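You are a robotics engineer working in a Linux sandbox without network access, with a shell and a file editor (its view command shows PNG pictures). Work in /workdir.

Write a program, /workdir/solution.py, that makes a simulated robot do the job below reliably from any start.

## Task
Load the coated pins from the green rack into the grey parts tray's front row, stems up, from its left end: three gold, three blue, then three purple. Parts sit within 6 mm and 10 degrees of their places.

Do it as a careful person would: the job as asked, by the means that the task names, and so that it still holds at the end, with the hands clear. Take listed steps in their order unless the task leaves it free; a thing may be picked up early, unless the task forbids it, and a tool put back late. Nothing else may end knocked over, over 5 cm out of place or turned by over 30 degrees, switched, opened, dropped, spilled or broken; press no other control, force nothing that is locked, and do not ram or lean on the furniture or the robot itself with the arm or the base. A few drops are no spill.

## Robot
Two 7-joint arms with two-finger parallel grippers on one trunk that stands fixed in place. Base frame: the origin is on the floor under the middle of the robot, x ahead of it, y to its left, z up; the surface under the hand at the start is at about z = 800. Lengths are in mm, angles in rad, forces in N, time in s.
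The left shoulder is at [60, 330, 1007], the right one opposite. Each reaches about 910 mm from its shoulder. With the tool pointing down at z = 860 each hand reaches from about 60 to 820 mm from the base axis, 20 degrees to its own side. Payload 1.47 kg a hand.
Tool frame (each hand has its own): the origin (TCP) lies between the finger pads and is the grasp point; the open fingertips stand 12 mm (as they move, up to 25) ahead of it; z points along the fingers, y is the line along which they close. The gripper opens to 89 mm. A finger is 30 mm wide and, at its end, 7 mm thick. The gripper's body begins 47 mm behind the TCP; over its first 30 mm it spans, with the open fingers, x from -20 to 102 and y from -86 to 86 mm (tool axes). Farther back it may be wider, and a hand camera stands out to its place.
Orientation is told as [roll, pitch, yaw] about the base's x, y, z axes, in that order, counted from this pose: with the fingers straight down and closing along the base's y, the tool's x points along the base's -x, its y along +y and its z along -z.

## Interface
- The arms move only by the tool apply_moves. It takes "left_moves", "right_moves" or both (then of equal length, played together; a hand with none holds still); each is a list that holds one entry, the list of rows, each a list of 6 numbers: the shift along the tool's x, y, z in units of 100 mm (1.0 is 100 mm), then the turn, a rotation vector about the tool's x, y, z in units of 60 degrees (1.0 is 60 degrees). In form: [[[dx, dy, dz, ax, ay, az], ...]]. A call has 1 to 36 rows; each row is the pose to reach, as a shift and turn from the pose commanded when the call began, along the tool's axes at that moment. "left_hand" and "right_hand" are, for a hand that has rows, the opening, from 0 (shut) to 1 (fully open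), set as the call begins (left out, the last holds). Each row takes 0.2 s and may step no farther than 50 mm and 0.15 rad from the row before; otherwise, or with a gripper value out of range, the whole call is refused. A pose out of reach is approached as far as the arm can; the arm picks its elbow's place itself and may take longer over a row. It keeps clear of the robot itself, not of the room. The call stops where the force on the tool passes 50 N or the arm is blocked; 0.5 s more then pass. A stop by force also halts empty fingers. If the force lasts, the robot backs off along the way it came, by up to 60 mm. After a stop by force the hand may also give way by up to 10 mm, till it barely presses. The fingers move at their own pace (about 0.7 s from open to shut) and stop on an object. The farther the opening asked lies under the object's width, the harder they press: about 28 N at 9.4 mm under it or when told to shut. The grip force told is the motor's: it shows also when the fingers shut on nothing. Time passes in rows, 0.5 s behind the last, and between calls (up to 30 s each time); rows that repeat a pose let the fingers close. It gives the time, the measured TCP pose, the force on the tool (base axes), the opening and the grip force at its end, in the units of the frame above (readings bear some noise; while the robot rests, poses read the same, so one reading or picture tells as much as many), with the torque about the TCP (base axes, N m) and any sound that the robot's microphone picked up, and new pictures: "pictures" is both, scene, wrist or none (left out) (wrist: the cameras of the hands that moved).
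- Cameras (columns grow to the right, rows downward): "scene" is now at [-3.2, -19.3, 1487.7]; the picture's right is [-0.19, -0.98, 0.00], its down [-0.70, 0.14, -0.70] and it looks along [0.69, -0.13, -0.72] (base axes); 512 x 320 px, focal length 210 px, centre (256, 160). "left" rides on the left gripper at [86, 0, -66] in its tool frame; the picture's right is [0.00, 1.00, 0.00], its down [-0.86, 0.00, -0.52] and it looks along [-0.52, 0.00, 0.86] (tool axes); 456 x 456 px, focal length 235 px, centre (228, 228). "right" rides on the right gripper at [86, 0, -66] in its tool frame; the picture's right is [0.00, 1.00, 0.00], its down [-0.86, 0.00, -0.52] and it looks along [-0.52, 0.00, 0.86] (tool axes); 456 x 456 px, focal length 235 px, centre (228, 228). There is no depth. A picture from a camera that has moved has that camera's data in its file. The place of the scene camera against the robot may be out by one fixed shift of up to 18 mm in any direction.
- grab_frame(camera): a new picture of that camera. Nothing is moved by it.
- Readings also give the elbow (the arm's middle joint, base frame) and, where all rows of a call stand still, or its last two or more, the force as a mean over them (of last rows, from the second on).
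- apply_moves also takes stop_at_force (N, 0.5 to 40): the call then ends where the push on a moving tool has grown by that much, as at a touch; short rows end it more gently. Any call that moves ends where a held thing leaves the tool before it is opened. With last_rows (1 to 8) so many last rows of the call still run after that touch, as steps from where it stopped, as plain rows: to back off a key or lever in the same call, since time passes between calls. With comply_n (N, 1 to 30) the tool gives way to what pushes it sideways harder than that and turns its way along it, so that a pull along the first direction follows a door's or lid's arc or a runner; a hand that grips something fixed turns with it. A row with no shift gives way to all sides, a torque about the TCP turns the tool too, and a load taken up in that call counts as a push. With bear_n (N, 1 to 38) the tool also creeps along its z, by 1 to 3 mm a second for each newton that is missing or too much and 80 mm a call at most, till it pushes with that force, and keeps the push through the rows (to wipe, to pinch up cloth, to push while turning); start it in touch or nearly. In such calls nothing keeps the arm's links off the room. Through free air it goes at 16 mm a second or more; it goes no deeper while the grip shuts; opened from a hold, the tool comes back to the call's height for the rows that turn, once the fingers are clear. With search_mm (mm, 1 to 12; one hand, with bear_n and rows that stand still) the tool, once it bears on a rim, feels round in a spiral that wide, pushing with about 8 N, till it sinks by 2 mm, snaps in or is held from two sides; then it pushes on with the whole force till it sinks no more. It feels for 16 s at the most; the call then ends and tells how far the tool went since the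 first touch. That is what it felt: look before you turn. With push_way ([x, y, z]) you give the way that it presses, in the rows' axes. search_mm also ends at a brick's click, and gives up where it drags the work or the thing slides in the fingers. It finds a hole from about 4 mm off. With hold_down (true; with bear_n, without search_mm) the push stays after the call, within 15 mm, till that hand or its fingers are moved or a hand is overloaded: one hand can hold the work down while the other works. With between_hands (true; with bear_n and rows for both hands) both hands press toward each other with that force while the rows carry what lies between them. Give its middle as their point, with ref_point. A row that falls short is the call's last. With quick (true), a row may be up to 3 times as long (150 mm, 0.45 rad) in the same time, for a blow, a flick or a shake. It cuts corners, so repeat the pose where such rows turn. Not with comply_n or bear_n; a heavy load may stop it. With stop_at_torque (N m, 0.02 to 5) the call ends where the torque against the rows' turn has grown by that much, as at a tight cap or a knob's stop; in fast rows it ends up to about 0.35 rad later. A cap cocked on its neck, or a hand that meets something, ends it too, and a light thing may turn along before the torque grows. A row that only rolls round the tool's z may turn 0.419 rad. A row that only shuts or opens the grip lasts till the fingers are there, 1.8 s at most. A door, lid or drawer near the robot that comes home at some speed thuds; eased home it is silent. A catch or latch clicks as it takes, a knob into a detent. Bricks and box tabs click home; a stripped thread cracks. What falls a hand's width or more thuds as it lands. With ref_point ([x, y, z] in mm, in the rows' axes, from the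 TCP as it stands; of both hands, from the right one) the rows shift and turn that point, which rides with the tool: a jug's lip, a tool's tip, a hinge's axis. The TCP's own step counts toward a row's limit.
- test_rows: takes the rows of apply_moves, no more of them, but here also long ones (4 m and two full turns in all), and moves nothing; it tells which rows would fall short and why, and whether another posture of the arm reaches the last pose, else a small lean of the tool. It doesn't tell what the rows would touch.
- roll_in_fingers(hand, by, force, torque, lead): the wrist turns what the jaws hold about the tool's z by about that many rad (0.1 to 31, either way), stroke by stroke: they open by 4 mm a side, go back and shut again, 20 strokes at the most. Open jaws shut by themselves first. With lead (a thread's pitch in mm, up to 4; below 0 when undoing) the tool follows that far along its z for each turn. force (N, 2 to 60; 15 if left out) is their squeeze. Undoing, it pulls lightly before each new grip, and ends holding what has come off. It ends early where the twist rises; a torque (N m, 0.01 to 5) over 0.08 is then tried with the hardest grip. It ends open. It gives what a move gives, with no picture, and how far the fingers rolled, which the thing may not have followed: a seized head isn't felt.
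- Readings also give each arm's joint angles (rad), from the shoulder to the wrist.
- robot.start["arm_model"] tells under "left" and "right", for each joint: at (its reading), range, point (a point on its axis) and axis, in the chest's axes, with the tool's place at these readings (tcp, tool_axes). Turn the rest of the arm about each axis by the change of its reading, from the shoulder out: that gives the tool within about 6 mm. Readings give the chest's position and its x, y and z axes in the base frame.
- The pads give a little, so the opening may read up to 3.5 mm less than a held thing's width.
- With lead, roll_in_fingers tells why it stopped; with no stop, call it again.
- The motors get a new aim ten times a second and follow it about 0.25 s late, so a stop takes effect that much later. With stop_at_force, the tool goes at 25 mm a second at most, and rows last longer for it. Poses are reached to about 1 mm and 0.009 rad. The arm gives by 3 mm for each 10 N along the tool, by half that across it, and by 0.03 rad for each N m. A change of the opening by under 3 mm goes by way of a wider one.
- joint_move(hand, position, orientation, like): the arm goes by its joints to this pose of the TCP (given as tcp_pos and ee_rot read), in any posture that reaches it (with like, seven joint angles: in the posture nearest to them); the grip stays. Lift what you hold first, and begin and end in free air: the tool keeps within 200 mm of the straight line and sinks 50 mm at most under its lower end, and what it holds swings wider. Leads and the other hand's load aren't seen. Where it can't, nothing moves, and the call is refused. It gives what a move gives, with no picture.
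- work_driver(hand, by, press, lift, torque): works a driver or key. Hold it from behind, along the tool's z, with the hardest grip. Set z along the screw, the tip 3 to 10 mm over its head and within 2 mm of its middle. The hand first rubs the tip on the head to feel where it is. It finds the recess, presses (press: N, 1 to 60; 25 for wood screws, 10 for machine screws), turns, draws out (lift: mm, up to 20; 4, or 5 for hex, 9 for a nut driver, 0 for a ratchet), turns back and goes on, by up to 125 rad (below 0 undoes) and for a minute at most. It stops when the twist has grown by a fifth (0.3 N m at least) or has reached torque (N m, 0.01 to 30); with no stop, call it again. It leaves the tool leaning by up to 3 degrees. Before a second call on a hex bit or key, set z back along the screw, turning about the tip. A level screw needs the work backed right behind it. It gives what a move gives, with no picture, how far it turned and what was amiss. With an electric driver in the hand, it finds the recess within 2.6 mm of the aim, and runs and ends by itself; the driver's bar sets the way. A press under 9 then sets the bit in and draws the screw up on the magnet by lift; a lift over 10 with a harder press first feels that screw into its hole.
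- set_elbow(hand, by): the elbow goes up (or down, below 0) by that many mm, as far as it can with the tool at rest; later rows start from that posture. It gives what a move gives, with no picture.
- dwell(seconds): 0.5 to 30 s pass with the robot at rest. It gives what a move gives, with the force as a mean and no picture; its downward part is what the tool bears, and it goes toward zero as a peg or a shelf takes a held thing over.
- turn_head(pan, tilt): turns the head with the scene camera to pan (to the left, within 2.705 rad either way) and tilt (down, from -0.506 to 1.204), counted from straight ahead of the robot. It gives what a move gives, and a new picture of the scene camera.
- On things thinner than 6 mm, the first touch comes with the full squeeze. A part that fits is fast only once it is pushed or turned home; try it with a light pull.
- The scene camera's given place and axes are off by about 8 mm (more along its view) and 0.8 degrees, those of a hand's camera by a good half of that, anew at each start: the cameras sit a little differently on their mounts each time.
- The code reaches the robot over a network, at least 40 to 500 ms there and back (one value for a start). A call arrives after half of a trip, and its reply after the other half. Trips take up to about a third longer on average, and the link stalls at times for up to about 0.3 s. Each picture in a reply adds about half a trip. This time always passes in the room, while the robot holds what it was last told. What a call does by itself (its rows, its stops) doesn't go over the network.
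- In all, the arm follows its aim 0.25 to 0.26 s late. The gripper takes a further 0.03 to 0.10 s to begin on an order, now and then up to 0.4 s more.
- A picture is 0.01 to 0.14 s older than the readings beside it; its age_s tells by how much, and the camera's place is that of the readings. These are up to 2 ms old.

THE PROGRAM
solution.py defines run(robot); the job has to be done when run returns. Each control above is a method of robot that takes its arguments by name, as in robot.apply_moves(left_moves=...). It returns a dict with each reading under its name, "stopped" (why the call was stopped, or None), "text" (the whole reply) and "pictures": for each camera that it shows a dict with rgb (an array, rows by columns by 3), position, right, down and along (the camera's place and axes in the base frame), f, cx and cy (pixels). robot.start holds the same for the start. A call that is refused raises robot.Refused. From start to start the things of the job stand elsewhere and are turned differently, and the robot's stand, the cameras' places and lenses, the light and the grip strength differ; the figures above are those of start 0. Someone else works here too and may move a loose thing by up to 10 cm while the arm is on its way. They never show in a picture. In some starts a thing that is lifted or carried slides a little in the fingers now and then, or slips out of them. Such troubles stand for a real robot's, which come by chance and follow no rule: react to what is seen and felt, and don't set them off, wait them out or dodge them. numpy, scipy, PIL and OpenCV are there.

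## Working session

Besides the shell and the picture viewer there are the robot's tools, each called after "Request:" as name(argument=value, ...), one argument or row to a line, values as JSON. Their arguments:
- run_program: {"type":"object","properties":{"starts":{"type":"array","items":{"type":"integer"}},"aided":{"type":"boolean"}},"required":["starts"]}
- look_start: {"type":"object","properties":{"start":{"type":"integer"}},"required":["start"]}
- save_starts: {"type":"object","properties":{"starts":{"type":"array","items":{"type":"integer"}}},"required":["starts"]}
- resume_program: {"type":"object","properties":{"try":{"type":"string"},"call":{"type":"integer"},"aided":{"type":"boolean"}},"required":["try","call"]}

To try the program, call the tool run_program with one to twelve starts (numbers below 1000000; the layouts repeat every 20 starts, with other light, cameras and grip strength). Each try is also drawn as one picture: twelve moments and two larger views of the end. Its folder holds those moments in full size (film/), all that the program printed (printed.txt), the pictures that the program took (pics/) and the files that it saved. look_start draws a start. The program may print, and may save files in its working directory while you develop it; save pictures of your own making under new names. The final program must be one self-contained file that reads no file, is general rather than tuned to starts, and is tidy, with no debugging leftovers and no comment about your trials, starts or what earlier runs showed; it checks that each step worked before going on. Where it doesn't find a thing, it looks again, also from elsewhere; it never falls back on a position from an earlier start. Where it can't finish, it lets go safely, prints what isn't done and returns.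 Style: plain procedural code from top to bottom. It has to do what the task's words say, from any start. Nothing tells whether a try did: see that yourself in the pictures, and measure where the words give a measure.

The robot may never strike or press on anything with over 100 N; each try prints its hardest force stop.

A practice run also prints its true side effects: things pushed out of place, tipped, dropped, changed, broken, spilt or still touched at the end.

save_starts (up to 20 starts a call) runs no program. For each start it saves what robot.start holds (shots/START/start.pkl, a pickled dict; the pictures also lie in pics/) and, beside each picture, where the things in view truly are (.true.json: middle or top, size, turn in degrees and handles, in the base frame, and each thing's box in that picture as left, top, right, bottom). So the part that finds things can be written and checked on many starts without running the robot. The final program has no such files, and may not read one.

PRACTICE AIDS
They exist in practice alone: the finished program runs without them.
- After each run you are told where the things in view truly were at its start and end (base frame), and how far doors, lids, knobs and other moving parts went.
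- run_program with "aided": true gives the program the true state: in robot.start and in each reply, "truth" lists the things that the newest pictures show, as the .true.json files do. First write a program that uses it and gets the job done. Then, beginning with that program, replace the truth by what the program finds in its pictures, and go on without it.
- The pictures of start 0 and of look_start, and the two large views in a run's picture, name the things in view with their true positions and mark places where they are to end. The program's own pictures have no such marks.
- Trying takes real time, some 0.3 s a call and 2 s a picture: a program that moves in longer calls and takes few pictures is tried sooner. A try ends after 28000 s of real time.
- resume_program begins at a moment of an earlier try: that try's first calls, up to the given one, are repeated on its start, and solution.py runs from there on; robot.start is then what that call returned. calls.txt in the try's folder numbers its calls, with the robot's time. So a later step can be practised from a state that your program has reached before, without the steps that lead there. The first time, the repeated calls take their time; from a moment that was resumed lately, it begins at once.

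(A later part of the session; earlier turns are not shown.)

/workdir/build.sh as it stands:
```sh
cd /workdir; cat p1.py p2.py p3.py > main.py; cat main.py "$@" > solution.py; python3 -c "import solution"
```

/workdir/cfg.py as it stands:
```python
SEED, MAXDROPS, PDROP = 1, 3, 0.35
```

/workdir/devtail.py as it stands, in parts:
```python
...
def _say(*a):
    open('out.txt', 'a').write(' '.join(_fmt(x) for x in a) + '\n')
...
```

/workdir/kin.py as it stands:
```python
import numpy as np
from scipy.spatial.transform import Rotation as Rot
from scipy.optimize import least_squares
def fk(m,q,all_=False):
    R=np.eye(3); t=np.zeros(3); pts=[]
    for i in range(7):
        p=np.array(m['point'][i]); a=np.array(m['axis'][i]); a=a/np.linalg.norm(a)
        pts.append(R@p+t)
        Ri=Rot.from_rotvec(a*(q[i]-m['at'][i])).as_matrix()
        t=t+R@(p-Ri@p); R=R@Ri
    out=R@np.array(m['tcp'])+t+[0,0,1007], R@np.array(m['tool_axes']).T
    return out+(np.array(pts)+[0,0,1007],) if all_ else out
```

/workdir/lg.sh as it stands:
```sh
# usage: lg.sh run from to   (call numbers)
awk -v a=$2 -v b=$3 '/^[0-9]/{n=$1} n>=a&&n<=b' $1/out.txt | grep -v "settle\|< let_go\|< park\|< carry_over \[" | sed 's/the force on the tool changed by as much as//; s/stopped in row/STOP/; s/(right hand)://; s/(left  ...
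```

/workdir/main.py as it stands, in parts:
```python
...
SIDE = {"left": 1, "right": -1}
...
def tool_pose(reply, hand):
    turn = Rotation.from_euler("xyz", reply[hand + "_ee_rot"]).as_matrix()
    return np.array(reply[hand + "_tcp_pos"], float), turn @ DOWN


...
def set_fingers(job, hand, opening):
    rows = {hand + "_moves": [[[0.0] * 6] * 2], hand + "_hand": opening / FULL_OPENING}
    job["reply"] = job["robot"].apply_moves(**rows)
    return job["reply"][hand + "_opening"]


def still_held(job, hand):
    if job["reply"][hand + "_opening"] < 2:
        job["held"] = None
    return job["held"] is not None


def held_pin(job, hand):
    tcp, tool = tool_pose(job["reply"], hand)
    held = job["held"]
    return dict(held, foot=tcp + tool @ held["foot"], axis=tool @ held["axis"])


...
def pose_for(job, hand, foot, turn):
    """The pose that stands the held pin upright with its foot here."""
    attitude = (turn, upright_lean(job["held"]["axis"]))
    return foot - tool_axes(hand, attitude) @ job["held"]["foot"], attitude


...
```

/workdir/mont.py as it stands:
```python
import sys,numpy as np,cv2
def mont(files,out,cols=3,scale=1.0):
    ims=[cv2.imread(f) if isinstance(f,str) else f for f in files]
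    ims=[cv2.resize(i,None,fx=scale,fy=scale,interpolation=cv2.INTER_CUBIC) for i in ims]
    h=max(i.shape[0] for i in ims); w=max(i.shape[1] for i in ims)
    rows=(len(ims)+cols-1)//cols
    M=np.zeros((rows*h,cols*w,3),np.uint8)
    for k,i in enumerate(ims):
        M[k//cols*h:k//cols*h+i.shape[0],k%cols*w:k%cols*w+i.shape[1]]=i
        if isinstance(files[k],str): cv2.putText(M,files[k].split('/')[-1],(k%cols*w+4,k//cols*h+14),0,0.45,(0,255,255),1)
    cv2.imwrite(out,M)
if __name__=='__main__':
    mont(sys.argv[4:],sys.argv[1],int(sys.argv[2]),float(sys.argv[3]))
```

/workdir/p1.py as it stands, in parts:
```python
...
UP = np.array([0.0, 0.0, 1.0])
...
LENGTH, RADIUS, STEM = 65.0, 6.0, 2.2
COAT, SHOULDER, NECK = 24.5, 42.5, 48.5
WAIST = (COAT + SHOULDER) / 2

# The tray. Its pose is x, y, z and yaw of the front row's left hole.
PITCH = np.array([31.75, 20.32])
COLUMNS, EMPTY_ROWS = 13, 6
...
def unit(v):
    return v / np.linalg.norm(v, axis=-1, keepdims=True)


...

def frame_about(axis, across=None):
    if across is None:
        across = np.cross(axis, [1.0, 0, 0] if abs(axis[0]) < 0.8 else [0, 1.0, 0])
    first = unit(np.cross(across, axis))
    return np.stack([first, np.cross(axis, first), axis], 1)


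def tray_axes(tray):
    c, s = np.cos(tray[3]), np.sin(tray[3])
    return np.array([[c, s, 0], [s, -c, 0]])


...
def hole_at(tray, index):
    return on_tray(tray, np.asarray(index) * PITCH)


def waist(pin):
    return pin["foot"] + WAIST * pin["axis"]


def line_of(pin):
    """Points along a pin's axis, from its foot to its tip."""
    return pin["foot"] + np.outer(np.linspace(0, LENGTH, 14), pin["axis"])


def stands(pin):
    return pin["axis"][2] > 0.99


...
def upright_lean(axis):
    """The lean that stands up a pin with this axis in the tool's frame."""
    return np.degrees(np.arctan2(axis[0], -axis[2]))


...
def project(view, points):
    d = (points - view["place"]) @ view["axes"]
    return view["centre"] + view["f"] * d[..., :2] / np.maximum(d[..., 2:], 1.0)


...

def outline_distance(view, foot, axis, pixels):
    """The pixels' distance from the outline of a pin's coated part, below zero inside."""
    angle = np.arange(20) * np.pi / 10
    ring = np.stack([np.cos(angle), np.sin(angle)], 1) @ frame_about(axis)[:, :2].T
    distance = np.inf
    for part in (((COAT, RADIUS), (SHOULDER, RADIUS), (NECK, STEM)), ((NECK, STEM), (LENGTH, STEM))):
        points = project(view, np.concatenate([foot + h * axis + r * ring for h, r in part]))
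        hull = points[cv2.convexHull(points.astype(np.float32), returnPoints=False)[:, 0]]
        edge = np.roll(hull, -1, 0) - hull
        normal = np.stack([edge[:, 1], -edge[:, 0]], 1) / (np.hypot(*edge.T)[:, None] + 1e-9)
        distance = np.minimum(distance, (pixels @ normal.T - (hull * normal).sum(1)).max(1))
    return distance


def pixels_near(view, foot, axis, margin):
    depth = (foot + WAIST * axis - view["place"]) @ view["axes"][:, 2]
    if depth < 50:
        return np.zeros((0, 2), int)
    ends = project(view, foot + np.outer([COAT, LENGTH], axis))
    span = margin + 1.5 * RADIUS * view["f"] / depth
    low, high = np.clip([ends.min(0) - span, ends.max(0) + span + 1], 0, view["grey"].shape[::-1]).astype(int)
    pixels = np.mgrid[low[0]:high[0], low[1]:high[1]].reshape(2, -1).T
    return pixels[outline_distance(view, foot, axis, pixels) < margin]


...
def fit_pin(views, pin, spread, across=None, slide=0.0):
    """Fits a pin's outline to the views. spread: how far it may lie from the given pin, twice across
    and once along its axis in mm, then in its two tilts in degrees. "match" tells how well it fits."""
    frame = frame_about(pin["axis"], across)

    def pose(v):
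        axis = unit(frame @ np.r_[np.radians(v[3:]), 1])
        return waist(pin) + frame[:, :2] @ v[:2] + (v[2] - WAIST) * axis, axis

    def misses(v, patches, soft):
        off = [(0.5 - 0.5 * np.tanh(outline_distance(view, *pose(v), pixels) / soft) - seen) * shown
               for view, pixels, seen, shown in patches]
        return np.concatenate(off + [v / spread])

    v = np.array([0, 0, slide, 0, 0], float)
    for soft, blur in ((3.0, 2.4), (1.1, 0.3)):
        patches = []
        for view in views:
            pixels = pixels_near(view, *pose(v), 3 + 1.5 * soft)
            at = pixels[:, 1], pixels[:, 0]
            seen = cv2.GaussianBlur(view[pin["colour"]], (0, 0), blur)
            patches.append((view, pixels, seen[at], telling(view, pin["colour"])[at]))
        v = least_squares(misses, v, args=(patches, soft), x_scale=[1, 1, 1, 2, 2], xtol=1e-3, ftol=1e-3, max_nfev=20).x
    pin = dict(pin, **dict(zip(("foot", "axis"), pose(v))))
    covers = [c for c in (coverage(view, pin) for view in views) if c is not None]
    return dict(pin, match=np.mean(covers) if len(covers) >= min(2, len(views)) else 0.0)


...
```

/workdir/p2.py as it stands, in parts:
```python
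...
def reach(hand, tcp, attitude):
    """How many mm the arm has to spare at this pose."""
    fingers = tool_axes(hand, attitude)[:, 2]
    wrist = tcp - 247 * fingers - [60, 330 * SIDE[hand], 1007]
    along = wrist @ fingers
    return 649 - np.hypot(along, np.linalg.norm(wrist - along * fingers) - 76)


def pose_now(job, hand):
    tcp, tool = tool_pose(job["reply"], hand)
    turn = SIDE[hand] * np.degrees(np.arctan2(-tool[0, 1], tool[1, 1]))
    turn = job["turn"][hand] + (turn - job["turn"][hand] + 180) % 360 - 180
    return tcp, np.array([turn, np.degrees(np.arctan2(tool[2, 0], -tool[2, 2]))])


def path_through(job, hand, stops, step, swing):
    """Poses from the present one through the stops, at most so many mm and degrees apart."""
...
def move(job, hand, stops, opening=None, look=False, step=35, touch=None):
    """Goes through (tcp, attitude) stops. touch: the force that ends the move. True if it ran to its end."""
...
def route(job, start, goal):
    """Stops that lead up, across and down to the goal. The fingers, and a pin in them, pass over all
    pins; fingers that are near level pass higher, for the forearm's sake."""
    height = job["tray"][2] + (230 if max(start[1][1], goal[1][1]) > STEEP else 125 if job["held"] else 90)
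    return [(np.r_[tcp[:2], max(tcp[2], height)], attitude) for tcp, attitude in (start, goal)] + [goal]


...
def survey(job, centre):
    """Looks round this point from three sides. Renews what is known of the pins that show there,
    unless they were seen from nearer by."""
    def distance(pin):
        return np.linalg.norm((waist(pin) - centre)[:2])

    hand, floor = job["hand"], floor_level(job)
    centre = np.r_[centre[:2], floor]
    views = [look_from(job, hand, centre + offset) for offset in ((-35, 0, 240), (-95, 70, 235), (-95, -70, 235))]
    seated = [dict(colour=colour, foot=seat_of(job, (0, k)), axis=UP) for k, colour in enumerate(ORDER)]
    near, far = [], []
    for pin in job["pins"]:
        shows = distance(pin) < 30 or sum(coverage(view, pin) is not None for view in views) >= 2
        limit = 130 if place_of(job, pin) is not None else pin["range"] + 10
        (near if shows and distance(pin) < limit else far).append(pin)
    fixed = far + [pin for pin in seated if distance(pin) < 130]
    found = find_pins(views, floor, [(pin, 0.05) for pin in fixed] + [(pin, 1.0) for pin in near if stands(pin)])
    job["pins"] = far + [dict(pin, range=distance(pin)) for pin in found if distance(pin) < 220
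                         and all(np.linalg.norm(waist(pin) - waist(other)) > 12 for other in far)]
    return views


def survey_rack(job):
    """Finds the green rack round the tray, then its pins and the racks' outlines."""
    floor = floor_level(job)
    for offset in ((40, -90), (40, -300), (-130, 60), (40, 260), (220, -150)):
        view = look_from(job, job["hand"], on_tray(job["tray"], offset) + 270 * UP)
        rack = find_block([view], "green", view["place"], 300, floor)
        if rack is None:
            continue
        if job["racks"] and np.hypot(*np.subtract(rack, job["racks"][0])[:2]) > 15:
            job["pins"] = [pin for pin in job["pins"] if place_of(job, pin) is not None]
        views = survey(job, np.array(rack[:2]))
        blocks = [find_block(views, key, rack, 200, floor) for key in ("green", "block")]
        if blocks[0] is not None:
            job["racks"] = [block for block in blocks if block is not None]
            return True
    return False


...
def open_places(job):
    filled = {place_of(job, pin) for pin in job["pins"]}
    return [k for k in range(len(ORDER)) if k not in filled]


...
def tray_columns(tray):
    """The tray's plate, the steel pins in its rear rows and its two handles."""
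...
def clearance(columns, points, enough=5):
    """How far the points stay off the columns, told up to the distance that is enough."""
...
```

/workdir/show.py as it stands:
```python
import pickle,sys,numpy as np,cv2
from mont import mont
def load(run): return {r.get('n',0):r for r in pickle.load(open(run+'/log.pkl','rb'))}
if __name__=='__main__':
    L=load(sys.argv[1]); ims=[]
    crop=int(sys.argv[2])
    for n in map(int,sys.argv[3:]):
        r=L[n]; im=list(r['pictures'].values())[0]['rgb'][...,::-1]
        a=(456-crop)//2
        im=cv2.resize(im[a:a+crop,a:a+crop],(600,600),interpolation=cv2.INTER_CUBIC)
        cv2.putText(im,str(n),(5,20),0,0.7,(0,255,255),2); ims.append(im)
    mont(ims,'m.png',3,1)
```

```bash
cd /workdir && python3 - <<'E'
s=open('p1.py').read()
a=s.index('def frame_about'); b=s.index('def tray_axes')
s=s[:a]+'''def frame_about(axis, across=None):
    if across is None:
        across = np.array([0, axis[2], -axis[1]] if abs(axis[0]) < 0.8 else [-axis[2], 0, axis[0]])
    x, y, z = axis
    cross = np.array([[0, -z, y], [z, 0, -x], [-y, x, 0]])
    first = unit(across @ cross)
    return np.array([first, cross @ first, axis]).T


'''+s[b:]
a=s.index('def outline_distance'); b=s.index('def pixels_near')
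s=s[:a]+'''def outline_distance(view, foot, axis, pixels):
    """The pixels' distance from the outline of a pin's coated part, below zero inside."""
    rings = project(view, foot + COAT_RINGS @ frame_about(axis).T)
    distance = np.inf
    for points in (rings[:3].reshape(-1, 2), rings[2:].reshape(-1, 2)):
        around = cv2.convexHull(points.astype(np.float32), returnPoints=False)[:, 0]
        edge = points[np.r_[around[1:], around[0]]] - points[around]
        normal = edge[:, ::-1] * [1, -1] / (np.hypot(*edge.T)[:, None] + 1e-9)
        distance = np.minimum(distance, (normal @ pixels.T - (points[around] * normal).sum(1, keepdims=True)).max(0))
    return distance


'''+s[b:]
s=s.replace('''WAIST = (COAT + SHOULDER) / 2
''','''WAIST = (COAT + SHOULDER) / 2
COAT_RINGS = np.array([[(r * np.cos(angle), r * np.sin(angle), h) for angle in np.arange(20) * np.pi / 10]
                       for h, r in ((COAT, RADIUS), (SHOULDER, RADIUS), (NECK, STEM), (LENGTH, STEM))])
''')
s=s.replace("patches.append((view, pixels, seen[at]","patches.append((view, pixels.astype(float), seen[at]")
open('p1.py','w').write(s)
s=open('p2.py').read()
old=s[s.index('    job["pins"] = far + [dict(pin, range'):s.index('def survey_rack')]
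new='''    found = [dict(pin, range=distance(pin)) for pin in found if distance(pin) < 220
             and all(np.linalg.norm(waist(pin) - waist(other)) > 12 for other in far)]
    hidden = [dict(pin, range=0.0) for pin in near if not stands(pin) and clearance(tray_columns(job["tray"]), line_of(pin)) < 0
              and all(other["colour"] != pin["colour"] or np.linalg.norm(waist(pin) - waist(other)) > 30 for other in found)]
    job["pins"] = far + found + hidden
    return views


'''
s=s.replace(old,new).replace('''    unless they were seen from nearer by."""''','''    unless they were seen from nearer by or the tray hides them."""''')
open('p2.py','w').write(s)
E
sh build.sh devtail.py; python3 t_prof.py | cut -c1-150 | grep -v "^$" | head -9
cat > droptail.py <<'E'

_carry = carry_over
_rng = []
_dropped = set()
def carry_over(job, hand, hole, turn):
    if not _rng: _rng.append(np.random.default_rng([SEED, int(job['robot'].start['pictures']['scene']['rgb'].sum())]))
    rng = _rng[0]
    place = open_places(job)[0]
    if place not in _dropped and hole == (0, place) and len(_dropped) < MAXDROPS and abs(upright_lean(job['held']['axis'])) < 45 and rng.random() < PDROP:
        _dropped.add(place)
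        goal = pose_for(job, hand, hole_at(job["tray"], hole) + 45 * UP, turn)
        stops = route(job, pose_now(job, hand), goal)
        behind = stops[1][0] + 35 * tray_axes(job["tray"])[0]
        if np.linalg.norm((stops[0][0] - stops[1][0])[:2]) > 70 and reach(hand, behind, goal[1]) > 10:
            stops.insert(1, (behind, goal[1]))
        path = path_through(job, hand, stops, 35, 7)
        k = rng.integers(len(path))
        if GAP: k = int(np.argmin([abs((p - job['tray'][:3]) @ tray_axes(job['tray'])[1] + 85 + rng.normal(0, 8)) for p, _ in path]))
        move(job, hand, path[:k] + [(path[k][0] + np.r_[rng.normal(0, 4, 2), 0], path[k][1] + [0, rng.normal(0, 5)])])
        _say('DROP at', held_pin(job, hand)['foot'], k, len(path))
        set_fingers(job, hand, 20); set_fingers(job, hand, 20); set_fingers(job, hand, 0)
        if not still_held(job, hand): return None
    return _carry(job, hand, hole, turn)
_next = next_plan
def next_plan(job):
    plan = _next(job)
    if plan is None:
        r = job['robot'].grab_frame(camera='scene')
        _say('TRUTH', [(t['centre'], t['tilt']) for t in r.get('truth', []) if t['name'] == 'coated pin' and t['tilt']])
        raise job['robot'].Refused('dev: no plan')
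    return plan
E
echo "SEED, MAXDROPS, PDROP, GAP = 2, 5, 0.6, False" > cfg.py; sh build.sh devtail.py droptail.py cfg.py
```

```text
gold [571.9  25.7 873. ] [-0.  0.  1.] 0.89
gold [536.9  64.9 805.8] [-0.88  0.47 -0.  ] 0.86
blue [625.7 113.4 838. ] [-0.12 -0.99  0.  ] 0.91
blue [569.7 167.  856. ] [-0. -0.  1.] 0.95
purple [566.5  81.3 822.6] [ 0.67 -0.44  0.6 ] 0.91
purple [646.3 136.6 839.3] [-0.  0.  1.] 0.83
         3686884 function calls (3685265 primitive calls) in 19.035 seconds
   Ordered by: cumulative time
   List reduced from 242 to 18 due to restriction <18>
```

Request:
run_program(
  starts=[0,1,2,3],
  aided=true,
)

```text
start 0: the program ran to its end; ended at 1025 s after 399 calls; force stops 0; side effects: pressed on apron with the arm or base; picture: runs/023_start0/film.png
truly, at the start (base frame, mm): coated pin middle [612.0, 21.0, 840.0], turned -90.0 degrees; coated pin middle [544.0, 21.0, 840.0], turned -90.0 degrees; coated pin middle [680.0, 21.0, 840.0], turned -90.0 degrees; coated pin middle [578.0, 21.0, 840.0], turned -90.0 degrees; coated pin middle [646.0, 21.0, 840.0], turned -90.0 degrees; coated pin middle [544.0, -13.0, 840.0], turned -90.0 degrees; coated pin middle [578.0, -13.0, 840.0], turned -90.0 degrees; coated pin middle [646.0, -13.0, 840.0], turned -90.0 degrees; coated pin middle [612.0, -13.0, 840.0], turned -90.0 degrees; parts tray middle [660.0, -256.0, 820.0], turned -89.0 degrees; pin rack middle [615.0, 120.0, 812.0], turned -90.0 degrees; steel pin middle [724.0, -260.0, 855.0], turned -171.0 degrees; steel pin middle [724.0, -281.0, 855.0], turned -134.0 degrees; steel pin middle [723.0, -240.0, 855.0], turned 152.0 degrees; steel pin middle [723.0, -220.0, 855.0], turned 115.0 degrees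; steel pin middle [723.0, -199.0, 855.0], turned 78.0 degrees
truly, at the end (base frame, mm): coated pin middle [530.0, -162.0, 855.0], turned 0.0 degrees; coated pin middle [530.0, -143.0, 855.0], turned 76.0 degrees; coated pin middle [532.0, -183.0, 855.0], turned -4.0 degrees; coated pin middle [531.0, -223.0, 855.0], turned 0.0 degrees; coated pin middle [532.0, -244.0, 855.0], turned 43.0 degrees; coated pin middle [531.0, -203.0, 855.0], turned 123.0 degrees; coated pin middle [532.0, -263.0, 855.0], turned 0.0 degrees; coated pin middle [533.0, -304.0, 855.0], turned 42.0 degrees; coated pin middle [532.0, -284.0, 855.0], turned 13.0 degrees
All nine pins are seen in their places.

start 1: the program ran to its end; ended at 430 s after 114 calls; force stops 0; side effects: none; picture: runs/023_start1/film.png
truly, at the start (base frame, mm): coated pin middle [612.0, 171.0, 840.0], turned -90.0 degrees; coated pin middle [544.0, 171.0, 840.0], turned -90.0 degrees; coated pin middle [680.0, 171.0, 840.0], turned -90.0 degrees; coated pin middle [578.0, 171.0, 840.0], turned -90.0 degrees; coated pin middle [646.0, 171.0, 840.0], turned -90.0 degrees; coated pin middle [544.0, 137.0, 840.0], turned -90.0 degrees; coated pin middle [578.0, 137.0, 840.0], turned -90.0 degrees; coated pin middle [646.0, 137.0, 840.0], turned -90.0 degrees; coated pin middle [612.0, 137.0, 840.0], turned -90.0 degrees; parts tray middle [660.0, -106.0, 820.0], turned -89.0 degrees; pin rack middle [615.0, 270.0, 812.0], turned -90.0 degrees; steel pin middle [724.0, -110.0, 855.0], turned -171.0 degrees; steel pin middle [723.0, -90.0, 855.0], turned 152.0 degrees; steel pin middle [724.0, -131.0, 855.0], turned -134.0 degrees; steel pin middle [723.0, -70.0, 855.0],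 turned 115.0 degrees; steel pin middle [723.0, -49.0, 855.0], turned 78.0 degrees
truly, at the end (base frame, mm): coated pin middle [659.0, 113.0, 806.0], turned -87.0 degrees; coated pin middle [530.0, 9.0, 855.0], turned -180.0 degrees; coated pin middle [530.0, -11.0, 855.0], turned -180.0 degrees; coated pin middle [578.0, 171.0, 840.0], turned -90.0 degrees; coated pin middle [646.0, 171.0, 840.0], turned -90.0 degrees; coated pin middle [544.0, 137.0, 840.0], turned -90.0 degrees; coated pin middle [578.0, 137.0, 840.0], turned -90.0 degrees; coated pin middle [594.0, 10.0, 855.0], turned -180.0 degrees; coated pin middle [594.0, -32.0, 855.0], turned 180.0 degrees; pin rack middle [615.0, 270.0, 812.0], turned -90.0 degrees
Not done, as a call was refused (dev: no plan). Still open, counted from the left: place 3 (gold), place 4 (blue), place 5 (blue), place 6 (blue), place 7 (purple), place 8 (purple), place 9 (purple)

start 2: the program ran to its end; ended at 941 s after 309 calls; force stops 0; side effects: none; picture: runs/023_start2/film.png
truly, at the start (base frame, mm): coated pin middle [662.0, 71.0, 840.0], turned -90.0 degrees; coated pin middle [594.0, 71.0, 840.0], turned -90.0 degrees; coated pin middle [730.0, 71.0, 840.0], turned -90.0 degrees; coated pin middle [628.0, 71.0, 840.0], turned -90.0 degrees; coated pin middle [696.0, 71.0, 840.0], turned -90.0 degrees; coated pin middle [594.0, 37.0, 840.0], turned -90.0 degrees; coated pin middle [628.0, 37.0, 840.0], turned -90.0 degrees; coated pin middle [696.0, 37.0, 840.0], turned -90.0 degrees; coated pin middle [662.0, 37.0, 840.0], turned -90.0 degrees; parts tray middle [710.0, -206.0, 820.0], turned -89.0 degrees; steel pin middle [773.0, -170.0, 855.0], turned 115.0 degrees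; steel pin middle [773.0, -149.0, 855.0], turned 78.0 degrees; steel pin middle [773.0, -190.0, 855.0], turned 152.0 degrees; steel pin middle [772.0, -129.0, 855.0], turned 41.0 degrees; steel pin middle [774.0, -210.0, 855.0], turned -171.0 degrees; pin rack middle [665.0, 170.0, 812.0], turned -90.0 degrees
truly, at the end (base frame, mm): coated pin middle [580.0, -113.0, 855.0], turned 0.0 degrees; coated pin middle [580.0, -93.0, 855.0], turned 79.0 degrees; coated pin middle [582.0, -132.0, 855.0], turned 102.0 degrees; coated pin middle [581.0, -173.0, 855.0], turned 0.0 degrees; coated pin middle [583.0, -194.0, 855.0], turned -10.0 degrees; coated pin middle [582.0, -152.0, 855.0], turned -60.0 degrees; coated pin middle [582.0, -214.0, 855.0], turned 172.0 degrees; coated pin middle [583.0, -234.0, 855.0], turned 0.0 degrees; coated pin middle [626.0, 12.0, 806.0], turned -81.0 degrees
truly, parts that move: wash gun trigger turns from 0 (shut) to 14 (open) degrees: -0 at the start, -0 to -0 on the way, -0 at the end
Not done, as a call was refused (dev: no plan). Still open, counted from the left: place 9 (purple)

start 3: the program ran to its end; ended at 759 s after 227 calls; force stops 0; side effects: none; picture: runs/023_start3/film.png
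truly, at the start (base frame, mm): coated pin middle [662.0, 171.0, 840.0], turned -90.0 degrees; coated pin middle [594.0, 171.0, 840.0], turned -90.0 degrees; coated pin middle [730.0, 171.0, 840.0], turned -90.0 degrees; coated pin middle [628.0, 171.0, 840.0], turned -90.0 degrees; coated pin middle [696.0, 171.0, 840.0], turned -90.0 degrees; coated pin middle [594.0, 137.0, 840.0], turned -90.0 degrees; coated pin middle [628.0, 137.0, 840.0], turned -90.0 degrees; coated pin middle [696.0, 137.0, 840.0], turned -90.0 degrees; coated pin middle [662.0, 137.0, 840.0], turned -90.0 degrees; parts tray middle [710.0, -106.0, 820.0], turned -89.0 degrees
truly, at the end (base frame, mm): coated pin middle [580.0, 9.0, 855.0], turned -179.0 degrees; coated pin middle [581.0, -31.0, 855.0], turned -55.0 degrees; coated pin middle [581.0, -12.0, 855.0], turned -180.0 degrees; coated pin middle [581.0, -52.0, 855.0], turned 114.0 degrees; coated pin middle [582.0, -73.0, 855.0], turned 180.0 degrees; coated pin middle [614.0, 78.0, 806.0], turned -60.0 degrees; coated pin middle [644.0, 10.0, 855.0], turned -120.0 degrees; coated pin middle [696.0, 137.0, 840.0], turned -90.0 degrees; coated pin middle [662.0, 137.0, 840.0], turned -89.0 degrees
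Not done, as a call was refused (dev: no plan). Still open, counted from the left: place 6 (blue), place 7 (purple), place 8 (purple), place 9 (purple)
```

```bash
cd /workdir; python3 sm.py 023; grep TRUTH runs/023*/out.txt; cat runs/023_start0/printed.txt | tail -5
```

```text
023_start0 399 
   19 DROP at [557.6,-98.7,920.3] 12 19 seatX22 g[546.4,-134.3,846.5][-31.6,-94.9,-0.0]0.86 
   75 DROP at [566.7,-161.9,921.6] 13 19 seatX78 b[543.2,-196.0,845.5][-48.5,-87.4,0.0]0.89 plan(30.16,r,(0 3)) E STOP96:d): the arm was blocked (forearm on something ou  w STOP102:d): the arm was blocked (forearm on something ou  w STOP108:d): the arm was blocked (forearm on something ou  w STOP114:d): the arm was blocked (forearm on something ou  w STOP120:d): the arm was blocked (forearm on something ou  w STOP126:d): the arm was blocked (forearm on something ou  w STOP132:d): the arm was blocked (forearm on something ou  w seatX136 lay141 putX141 b[326.5,-85.1,804.7][100.0,0.8,-0.0]0.82 plan(22.5,r,(0 3)) E STOP158:d): the arm was blocked (forearm on something ou  STOP159:d): the arm was blocked (forearm on something ou  w STOP165:d): the arm was blocked (forearm on something ou  w STOP171:d): the arm was blocked (forearm on something ou  w STOP177:d): the arm was blocked (forearm on something ou  w STOP183:d): the arm was blocked (forearm on something ou  w STOP189:d): the arm was blocked (forearm on something ou  w STOP195:d): the arm was blocked (forearm on something ou  w seatX199 lay204 putX204 b[353.3,-85.0,805.2][100.0,0.2,-0.0]0.79 plan(23.4,r,(0 5)) E putX225 UNFLIP227 nostray 
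   265 DROP at [611.9,-97.8,918.9] 8 18 seatX268 nostray 
   306 DROP at [573.5,-274.0,921.1] 15 20 seatX309 p[588.7,-238.7,846.2][40.5,91.4,-0.0]0.87 plan(26.04,r,(0 9)) STOP329:d): the arm was blocked (hand on something outsi  w STOP335:d): the arm was blocked (hand on something outsi  W putX343 STOP344:nd): the arm was blocked; the commanded pose is   UNFLIP345 nostray 
   371 DROP at [611.4,-148.8,920.2] 8 19 seatX374 nostray
023_start1 114 
   30 DROP at [588.7,82.2,921.7] 8 19 seatX33 g[661.1,113.1,806.7][99.8,6.1,-0.0]0.75 clear56 putX67 g[660.9,113.3,807.2][99.8,6.1,-0.0]0.73 clear84 putX95 g[661.1,112.8,810.6][96.0,7.7,-27.1]0.69 NOPLAN112
023_start2 309 
   19 DROP at [601.8,51.1,919.9] 4 20 seatX22 g[537.9,67.2,805.4][-62.4,-78.1,-0.0]0.85 plan(54.7,r,None) lay42 putX42 g[409.5,-34.0,805.8][100.0,0.1,-0.0]0.79 plan(15.88,r,(0 2)) 
   83 DROP at [633.9,-106.0,912.0] 13 18 seatX86 g[644.2,-140.1,846.0][29.9,-95.4,-0.0]0.87 plan(26.3,r,(0 4)) E STOP103:d): the arm was blocked (hand on something outsi  STOP104:d): the arm was blocked (hand on something outsi  w STOP110:d): the arm was blocked (hand on something outsi  w STOP116:d): the arm was blocked (hand on something outsi  w STOP122:d): the arm was blocked (hand on something outsi  w STOP128:d): the arm was blocked (hand on something outsi  putX131 g[613.1,-171.1,844.9][99.9,3.7,-0.0]0.81 E STOP149:d): the arm was blocked (forearm on something ou  STOP150:d): the arm was blocked (forearm on something ou  w STOP156:d): the arm was blocked (forearm on something ou  
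   167 DROP at [601.0,-32.8,920.1] 7 19 seatX170 b[614.2,1.3,818.7][27.9,86.9,40.8]0.90 plan(18.87,r,(0 3)) plan(13.36,r,(0 5)) 
   222 DROP at [583.9,-218.7,919.2] 17 20 seatX225 p[608.3,-198.9,844.5][70.1,71.3,-0.0]0.85 plan(44.59,r,(0 8)) STOP241:nd): the arm was blocked (hand on something outs  STOP242:d): the arm was blocked (hand on something outsi  w STOP248:d): the arm was blocked (hand on something outsi  w STOP254:d): the arm was blocked (hand on something outsi  putX257 nostray 
   284 DROP at [654.3,-4.2,917.8] 4 18 seatX287 p[628.4,12.4,808.5][94.0,18.8,-28.4]0.69 NOPLAN307
023_start3 227 
   18 DROP at [590.0,173.4,860.4] 0 20 seatX21 g[630.0,156.0,830.0][85.5,-51.9,-0.0]0.92 clear53 putX64 g[629.9,156.8,830.0][85.3,-52.1,-0.0]0.91 plan(66.66,l,None) lay81 putX81 g[427.8,64.8,805.5][100.0,0.0,-0.0]0.81 E 
   112 DROP at [627.5,-7.4,921.6] 7 19 seatX115 b[600.9,18.0,845.7][-72.6,68.8,0.0]0.87 plan(64.04,l,None) lay132 putX132 b[434.0,62.1,805.1][100.0,0.4,-0.0]0.79 plan(50.31,l,None) lay149 putX149 b[408.9,69.5,806.2][100.0,0.3,-0.0]0.82 E 
   180 DROP at [592.5,142.1,891.6] 1 18 seatX183 b[613.5,78.6,806.9][-86.2,-50.7,0.0]0.79 clear206 putX217 b[613.0,78.3,806.8][-86.2,-50.7,0.0]0.90 NOPLAN225
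runs/023_start1/out.txt:TRUTH (((659.0 113.0 806.0) 90))
runs/023_start2/out.txt:TRUTH (((626.0 12.0 806.0) 90))
runs/023_start3/out.txt:TRUTH (((614.0 78.0 806.0) 90))
All nine pins are seen in their places.
```

```bash
cd /workdir && sh lg.sh runs/023_start0 88 103 330; echo; sh lg.sh runs/023_start2 96 106 330; echo;  sh lg.sh runs/023_start2 141 152 330
```

```text
88 take r t 264.0 [526.3,-225.5,920.4] F [-0.3,-0.1,-0.5] op 12.0 0.1  
89 take r t 267.8 [526.8,-225.7,865.6] F [0.0,-0.5,0.1] op 12.0 0.1 STOP 14   
90 take r t 269.0 [526.8,-225.7,865.7] F [-0.1,0.6,-0.6] op 5.0 26.8  
91 take r t 271.0 [527.0,-226.2,887.7] F [0.0,0.4,-0.4] op 5.0 26.8  
  < take (True {colour=blue width=4.4 foot=[-64.5,0.0,25.9] axis=[1.0,-0.0,-0.1]})
92 seat/carry_over r t 278.4 [517.9,-216.8,1068.8] F [-0.5,1.1,0.4] op 5.0 26.4  
93 ELBOW {hand=right by=187.9} (88.7 -612.0 1106.5) (518.0 -216.9 1069.1) None
94 seat/carry_over r t 281.1 [517.7,-216.9,951.3] F [0.0,-1.3,0.1] op 5.0 26.5  
95 put/seat r t 283.6 [518.5,-215.7,917.5] F [-0.6,-0.8,-0.3] op 5.0 26.6  
96 put/seat r t 285.5 [518.8,-216.1,909.2] F [0.1,0.2,-1.0] op 5.0 26.5 STOP 7  the arm was blocked (forearm on something ou 
97 put/seat r t 286.4 [520.1,-217.5,909.4] F [0.1,-0.8,-0.5] op 5.0 26.2  
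98 seat/walled_in r t 287.4 [520.9,-218.6,911.4] F [0.2,-0.1,-0.3] op 5.0 26.1  
99 seat/walled_in r t 289.6 [524.3,-221.8,912.1] F [-0.1,0.6,-1.1] op 5.0 26.0  
  < walled_in False
100 put/seat r t 290.6 [524.4,-222.4,919.5] F [-1.4,-0.2,0.5] op 5.0 26.1  
101 put/seat r t 291.9 [519.3,-216.2,921.4] F [-0.5,0.1,-0.8] op 5.0 25.9  
102 put/seat r t 293.6 [519.0,-216.0,915.6] F [-0.9,1.1,0.7] op 5.0 26.1 STOP 3  the arm was blocked (forearm on something ou 
103 put/seat r t 294.6 [519.9,-217.2,915.3] F [-0.9,-0.4,0.3] op 5.0 26.5  

96 take r t 311.8 [645.3,-143.5,920.3] F [0.3,0.3,0.4] op 20.1 0.1  
97 take r t 315.7 [645.5,-142.9,866.5] F [-0.4,-0.7,0.6] op 20.1 0.0 STOP 14   
98 take r t 317.1 [645.5,-142.8,866.5] F [-0.3,-0.6,-1.0] op 11.7 27.9  
99 take r t 319.2 [645.3,-143.0,888.2] F [0.4,0.7,0.5] op 11.7 28.1  
  < take (True {colour=gold width=12.0 foot=[-33.9,-0.0,23.7] axis=[1.0,0.0,-0.1]})
100 seat/carry_over r t 325.2 [561.9,-173.1,1068.8] F [-0.1,-0.1,-0.4] op 11.7 27.8  
101 ELBOW {hand=right by=250.3} (69.7 -195.4 1271.6) (561.6 -172.8 1068.9) None
102 seat/carry_over r t 329.4 [561.5,-173.9,919.9] F [-0.9,0.3,-0.2] op 11.7 27.9  
103 put/seat r t 332.6 [562.2,-174.8,906.8] F [0.0,-0.5,-0.5] op 11.7 28.0 STOP 9  the arm was blocked (hand on something outsi 
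104 put/seat r t 334.2 [562.1,-174.5,895.1] F [-0.5,0.4,-1.4] op 11.7 28.6 STOP 5  the arm was blocked (hand on something outsi 
105 put/seat r t 335.2 [562.1,-174.5,895.0] F [-0.4,0.4,-1.1] op 11.7 28.1  
106 seat/walled_in r t 336.2 [561.8,-174.5,898.3] F [-0.6,0.4,-0.4] op 11.7 27.3  

142 take r t 438.5 [622.8,-171.0,920.3] F [0.0,0.3,-0.1] op 19.7 0.2  
143 take r t 442.4 [619.6,-171.1,866.5] F [0.6,-0.4,0.2] op 19.7 0.0  
144 take r t 443.6 [619.6,-171.1,866.5] F [-0.8,-0.4,0.2] op 12.0 28.3  
145 take r t 445.7 [619.3,-171.3,888.2] F [-0.4,-0.8,-1.2] op 11.7 28.3  
  < take (True {colour=gold width=12.0 foot=[-39.3,-0.0,23.7] axis=[1.0,0.0,-0.1]})
146 seat/carry_over r t 450.8 [567.0,-147.3,1070.1] F [-0.1,0.2,-0.3] op 11.7 28.1  
147 ELBOW {hand=right by=51.4} (171.7 -404.9 1271.3) (567.2 -146.8 1069.9) None
148 seat/carry_over r t 454.0 [567.2,-146.8,925.9] F [-0.8,-0.9,-1.2] op 11.7 27.9  
149 put/seat r t 457.1 [567.4,-146.4,919.0] F [0.4,0.4,-1.1] op 11.7 28.2 STOP 8  the arm was blocked (forearm on something ou 
150 put/seat r t 459.5 [567.8,-148.5,920.2] F [0.0,0.1,0.1] op 11.7 27.5 STOP 6  the arm was blocked (forearm on something ou 
151 put/seat r t 460.5 [567.8,-148.4,920.7] F [-0.1,0.6,-0.5] op 11.7 27.9  
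152 seat/walled_in r t 461.6 [568.1,-148.4,923.2] F [-0.4,-0.7,-0.4] op 11.7 28.0  
```

```bash
cd /workdir && cat > t_el2.py <<'E'
from show import *
from main import *
from kin import fk
import glob,sys
for run in sorted(glob.glob('runs/%s_*'%sys.argv[1])):
    L=load(run); m=L[0]['arm_model']; last=-99
    for n,r in L.items():
        if n and 'args' in r:
            h='left' if 'left_moves' in r['args'] else 'right'
            tcp,tool=tool_pose(r,h); lean=np.degrees(np.arctan2(tool[2, 0], -tool[2, 2]))
            blocked='blocked' in (r['stopped'] or '')
            if (blocked or (lean>60 and 'bear_n' in r['args'])) and n-last>8:
                last=n; q=r[h+'_joint angles']; p,R,pts=fk(m[h],q,True)
                print(run[5:],n,'B' if blocked else '-',h[0],'tcp',tcp.round(),'turn',round(SIDE[h] * np.degrees(np.arctan2(-tool[0, 1], tool[1, 1]))),'lean',round(lean),'q',np.round(q,1),'elb',np.round(r[h+'_elbow']),'j5',pts[4].round(),'j6',pts[5].round(),'j7',pts[6].round(),(r['stopped'] or '')[20:110].split('(')[-1][:40] if blocked else '')
E
python3 t_el2.py 023; python3 - <<'E'
from show import *
L=load('runs/023_start0'); print(L[96]['stopped']); print(L[329]['stopped']); print(L[344]['stopped']); print(L[0]['arm_model']['right'])
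E
```

```text
023_start0 39 - r tcp [ 510. -142.  859.] turn -180 lean 86 q [ 0.4  0.3  0.3  2.7 -2.4  1.4  3. ] elb [ 180. -263. 1273.] j5 [ 269. -155.  950.] j6 [ 269. -155.  950.] j7 [ 361. -142.  869.] 
023_start0 96 B r tcp [ 519. -216.  909.] turn 135 lean 85 q [-1.6  1.7  1.3  2.4 -2.8 -0.   0.9] elb [  94. -622.  942.] j5 [ 385. -436.  886.] j6 [ 385. -436.  886.] j7 [ 413. -322.  922.] forearm on something outside); the comma
023_start0 108 B r tcp [ 519. -216.  917.] turn 135 lean 85 q [-1.6  1.7  1.3  2.4 -2.7 -0.   0.8] elb [  89. -621.  944.] j5 [ 381. -432.  887.] j6 [ 381. -432.  887.] j7 [ 413. -322.  930.] forearm on something outside); the comma
023_start0 120 B r tcp [ 516. -219.  922.] turn 135 lean 85 q [-1.7  1.7  1.3  2.4 -2.7  0.   0.7] elb [  82. -620.  943.] j5 [ 376. -434.  889.] j6 [ 376. -434.  889.] j7 [ 411. -325.  935.] forearm on something outside); the comma
023_start0 132 B r tcp [ 513. -221.  934.] turn 135 lean 85 q [-1.7  1.7  1.3  2.4 -2.6 -0.   0.7] elb [  80. -624.  954.] j5 [ 371. -434.  898.] j6 [ 371. -434.  898.] j7 [ 407. -327.  946.] forearm on something outside); the comma
023_start0 158 B r tcp [ 518. -218.  914.] turn 135 lean 85 q [-1.6  1.7  1.3  2.4 -2.8 -0.   0.8] elb [  88. -621.  946.] j5 [ 382. -435.  886.] j6 [ 382. -435.  886.] j7 [ 413. -323.  927.] forearm on something outside); the comma
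023_start0 171 B r tcp [ 518. -218.  918.] turn 135 lean 85 q [-1.6  1.7  1.3  2.4 -2.7 -0.   0.8] elb [  90. -620.  944.] j5 [ 380. -433.  887.] j6 [ 380. -433.  887.] j7 [ 413. -323.  931.] forearm on something outside); the comma
023_start0 183 B r tcp [ 515. -222.  920.] turn 135 lean 85 q [-1.7  1.7  1.3  2.4 -2.7 -0.   0.7] elb [  82. -617.  945.] j5 [ 375. -435.  887.] j6 [ 375. -435.  887.] j7 [ 409. -326.  933.] forearm on something outside); the comma
023_start0 195 B r tcp [ 512. -223.  922.] turn 135 lean 85 q [-1.7  1.7  1.2  2.4 -2.6 -0.   0.7] elb [  76. -620.  945.] j5 [ 370. -436.  886.] j6 [ 370. -436.  886.] j7 [ 406. -329.  935.] forearm on something outside); the comma
023_start0 222 - r tcp [ 512. -243.  859.] turn 180 lean 86 q [-0.9  0.5  1.1  2.8 -3.   1.5  2.7] elb [ 199. -433. 1251.] j5 [ 271. -277.  944.] j6 [ 271. -277.  944.] j7 [ 363. -243.  869.] 
023_start0 329 B r tcp [ 514. -325.  877.] turn -180 lean 86 q [-2.1 -1.3  2.2  2.7  0.4 -1.7  1.1] elb [ 239.  -97. 1049.] j5 [ 265. -390.  859.] j6 [ 265. -390.  859.] j7 [ 365. -324.  888.] hand on something outside); the commande
023_start0 344 B r tcp [ 433. -333. 1082.] turn 124 lean 59 q [-2.  -0.   1.3  2.2 -2.  -1.4  1. ] elb [ 106. -354. 1298.] j5 [ 355. -564. 1171.] j6 [ 355. -564. 1171.] j7 [ 361. -441. 1157.] ight hand): the arm was blocked; the com
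023_start2 59 - r tcp [560. -92. 860.] turn 180 lean 86 q [ 0.6  0.4  0.1  2.4 -2.4  1.3  2.9] elb [ 197. -236. 1253.] j5 [ 318. -109.  949.] j6 [ 318. -109.  949.] j7 [410. -91. 869.] 
023_start2 103 B r tcp [ 562. -175.  907.] turn -180 lean 85 q [-1.7 -1.   2.3  2.6  0.6 -1.2  0.7] elb [ 143.  -78. 1141.] j5 [ 311. -219.  867.] j6 [ 311. -219.  867.] j7 [ 413. -174.  919.] hand on something outside); the commande
023_start2 116 B r tcp [ 562. -174.  908.] turn -180 lean 86 q [-1.7 -1.   2.3  2.6  0.6 -1.2  0.7] elb [ 138.  -72. 1136.] j5 [ 311. -222.  868.] j6 [ 311. -222.  868.] j7 [ 412. -174.  919.] hand on something outside); the commande
023_start2 128 B r tcp [ 557. -173.  894.] turn -180 lean 85 q [-1.7 -1.1  2.3  2.6  0.6 -1.2  0.7] elb [ 133.  -63. 1120.] j5 [ 306. -223.  857.] j6 [ 306. -223.  857.] j7 [ 408. -173.  906.] hand on something outside); the commande
023_start2 149 B r tcp [ 567. -146.  919.] turn 135 lean 86 q [-0.7  0.8  0.7  2.4 -0.9 -1.1 -0.3] elb [ 274. -454. 1170.] j5 [ 373. -307.  867.] j6 [ 373. -307.  867.] j7 [ 462. -252.  931.] forearm on something outside); the comma
023_start2 187 - r tcp [ 568. -166.  860.] turn 135 lean 78 q [-2.2 -0.5  2.2  2.5  2.4  1.3 -2.6] elb [ 185. -221. 1255.] j5 [ 382. -301.  978.] j6 [ 382. -301.  978.] j7 [ 465. -270.  892.] 
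023_start2 241 B r tcp [ 563. -255.  909.] turn -180 lean 85 q [ 0.9  0.8 -0.6  2.6  0.4 -1.5  0.4] elb [ 236. -166. 1182.] j5 [ 311. -287.  861.] j6 [ 311. -287.  861.] j7 [ 414. -254.  922.] hand on something outside); the commande
023_start2 254 B r tcp [ 563. -254.  897.] turn 180 lean 85 q [ 0.8  0.8 -0.6  2.6  0.4 -1.5  0.4] elb [ 247. -168. 1171.] j5 [ 311. -288.  850.] j6 [ 311. -288.  850.] j7 [ 413. -254.  910.] hand on something outside); the commande
023_start3 99 - l tcp [567. -47. 865.] turn -135 lean 86 q [-1.8 -1.1  2.6  1.3 -0.9  1.4  2.2] elb [ 143.   56. 1087.] j5 [ 354. -176.  930.] j6 [ 354. -176.  930.] j7 [ 463. -153.  877.] 
023_start3 167 - l tcp [567. -68. 864.] turn -135 lean 86 q [-1.8 -1.2  2.6  1.1 -0.9  1.5  2.2] elb [ 149.   55. 1070.] j5 [ 351. -196.  924.] j6 [ 351. -196.  924.] j7 [ 462. -174.  875.] 
stopped in row 7 (right hand): the arm was blocked (forearm on something outside); the commanded pose is now the measured one
stopped in row 5 (right hand): the arm was blocked (hand on something outside); the commanded pose is now the measured one
stopped in row 16 (right hand): the arm was blocked; the commanded pose is now the measured one
{'at': [1.57603, -0.69813, -0.90722, 1.84569, -0.53983, 1.74498, -2.44346], 'range': [[-3.05433, 3.05433], [-2.02458, 2.05949], [-3.05433, 3.05433], [-0.05236, 3.15905], [-3.05433, 3.05433], [-1.65806, 3.10669], [-3.05433, 3.05433]], 'point': [[60.0, -330.0, 0.0], [60.0, -330.0, 0.0], [61.0, -518.3, 224.5], [102.2, -493.3, 245.2], [377.6, -314.6, 370.0], [377.6, -314.6, 370.0], [435.8, -265.8, 273.0]], 'axis': [[0.0, 0.0, 1.0], [-1.0, -0.0052, 0.0], [0.0033, -0.6427, 0.7661], [-0.619, 0.6003, 0.5064], [0.755, 0.6325, 0.1731], [-0.6422, 0.7665, 0.0002], [-0.0003, 0.0, -1.0]], 'slides': [False, False, False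, False, False, False, False], 'tcp': [435.7, -265.8, 123.2], 'tool_axes': [[-1.0, 0.0008, 0.0003], [0.0008, 1.0, 0.0], [-0.0003, 0.0, -1.0]]}
```

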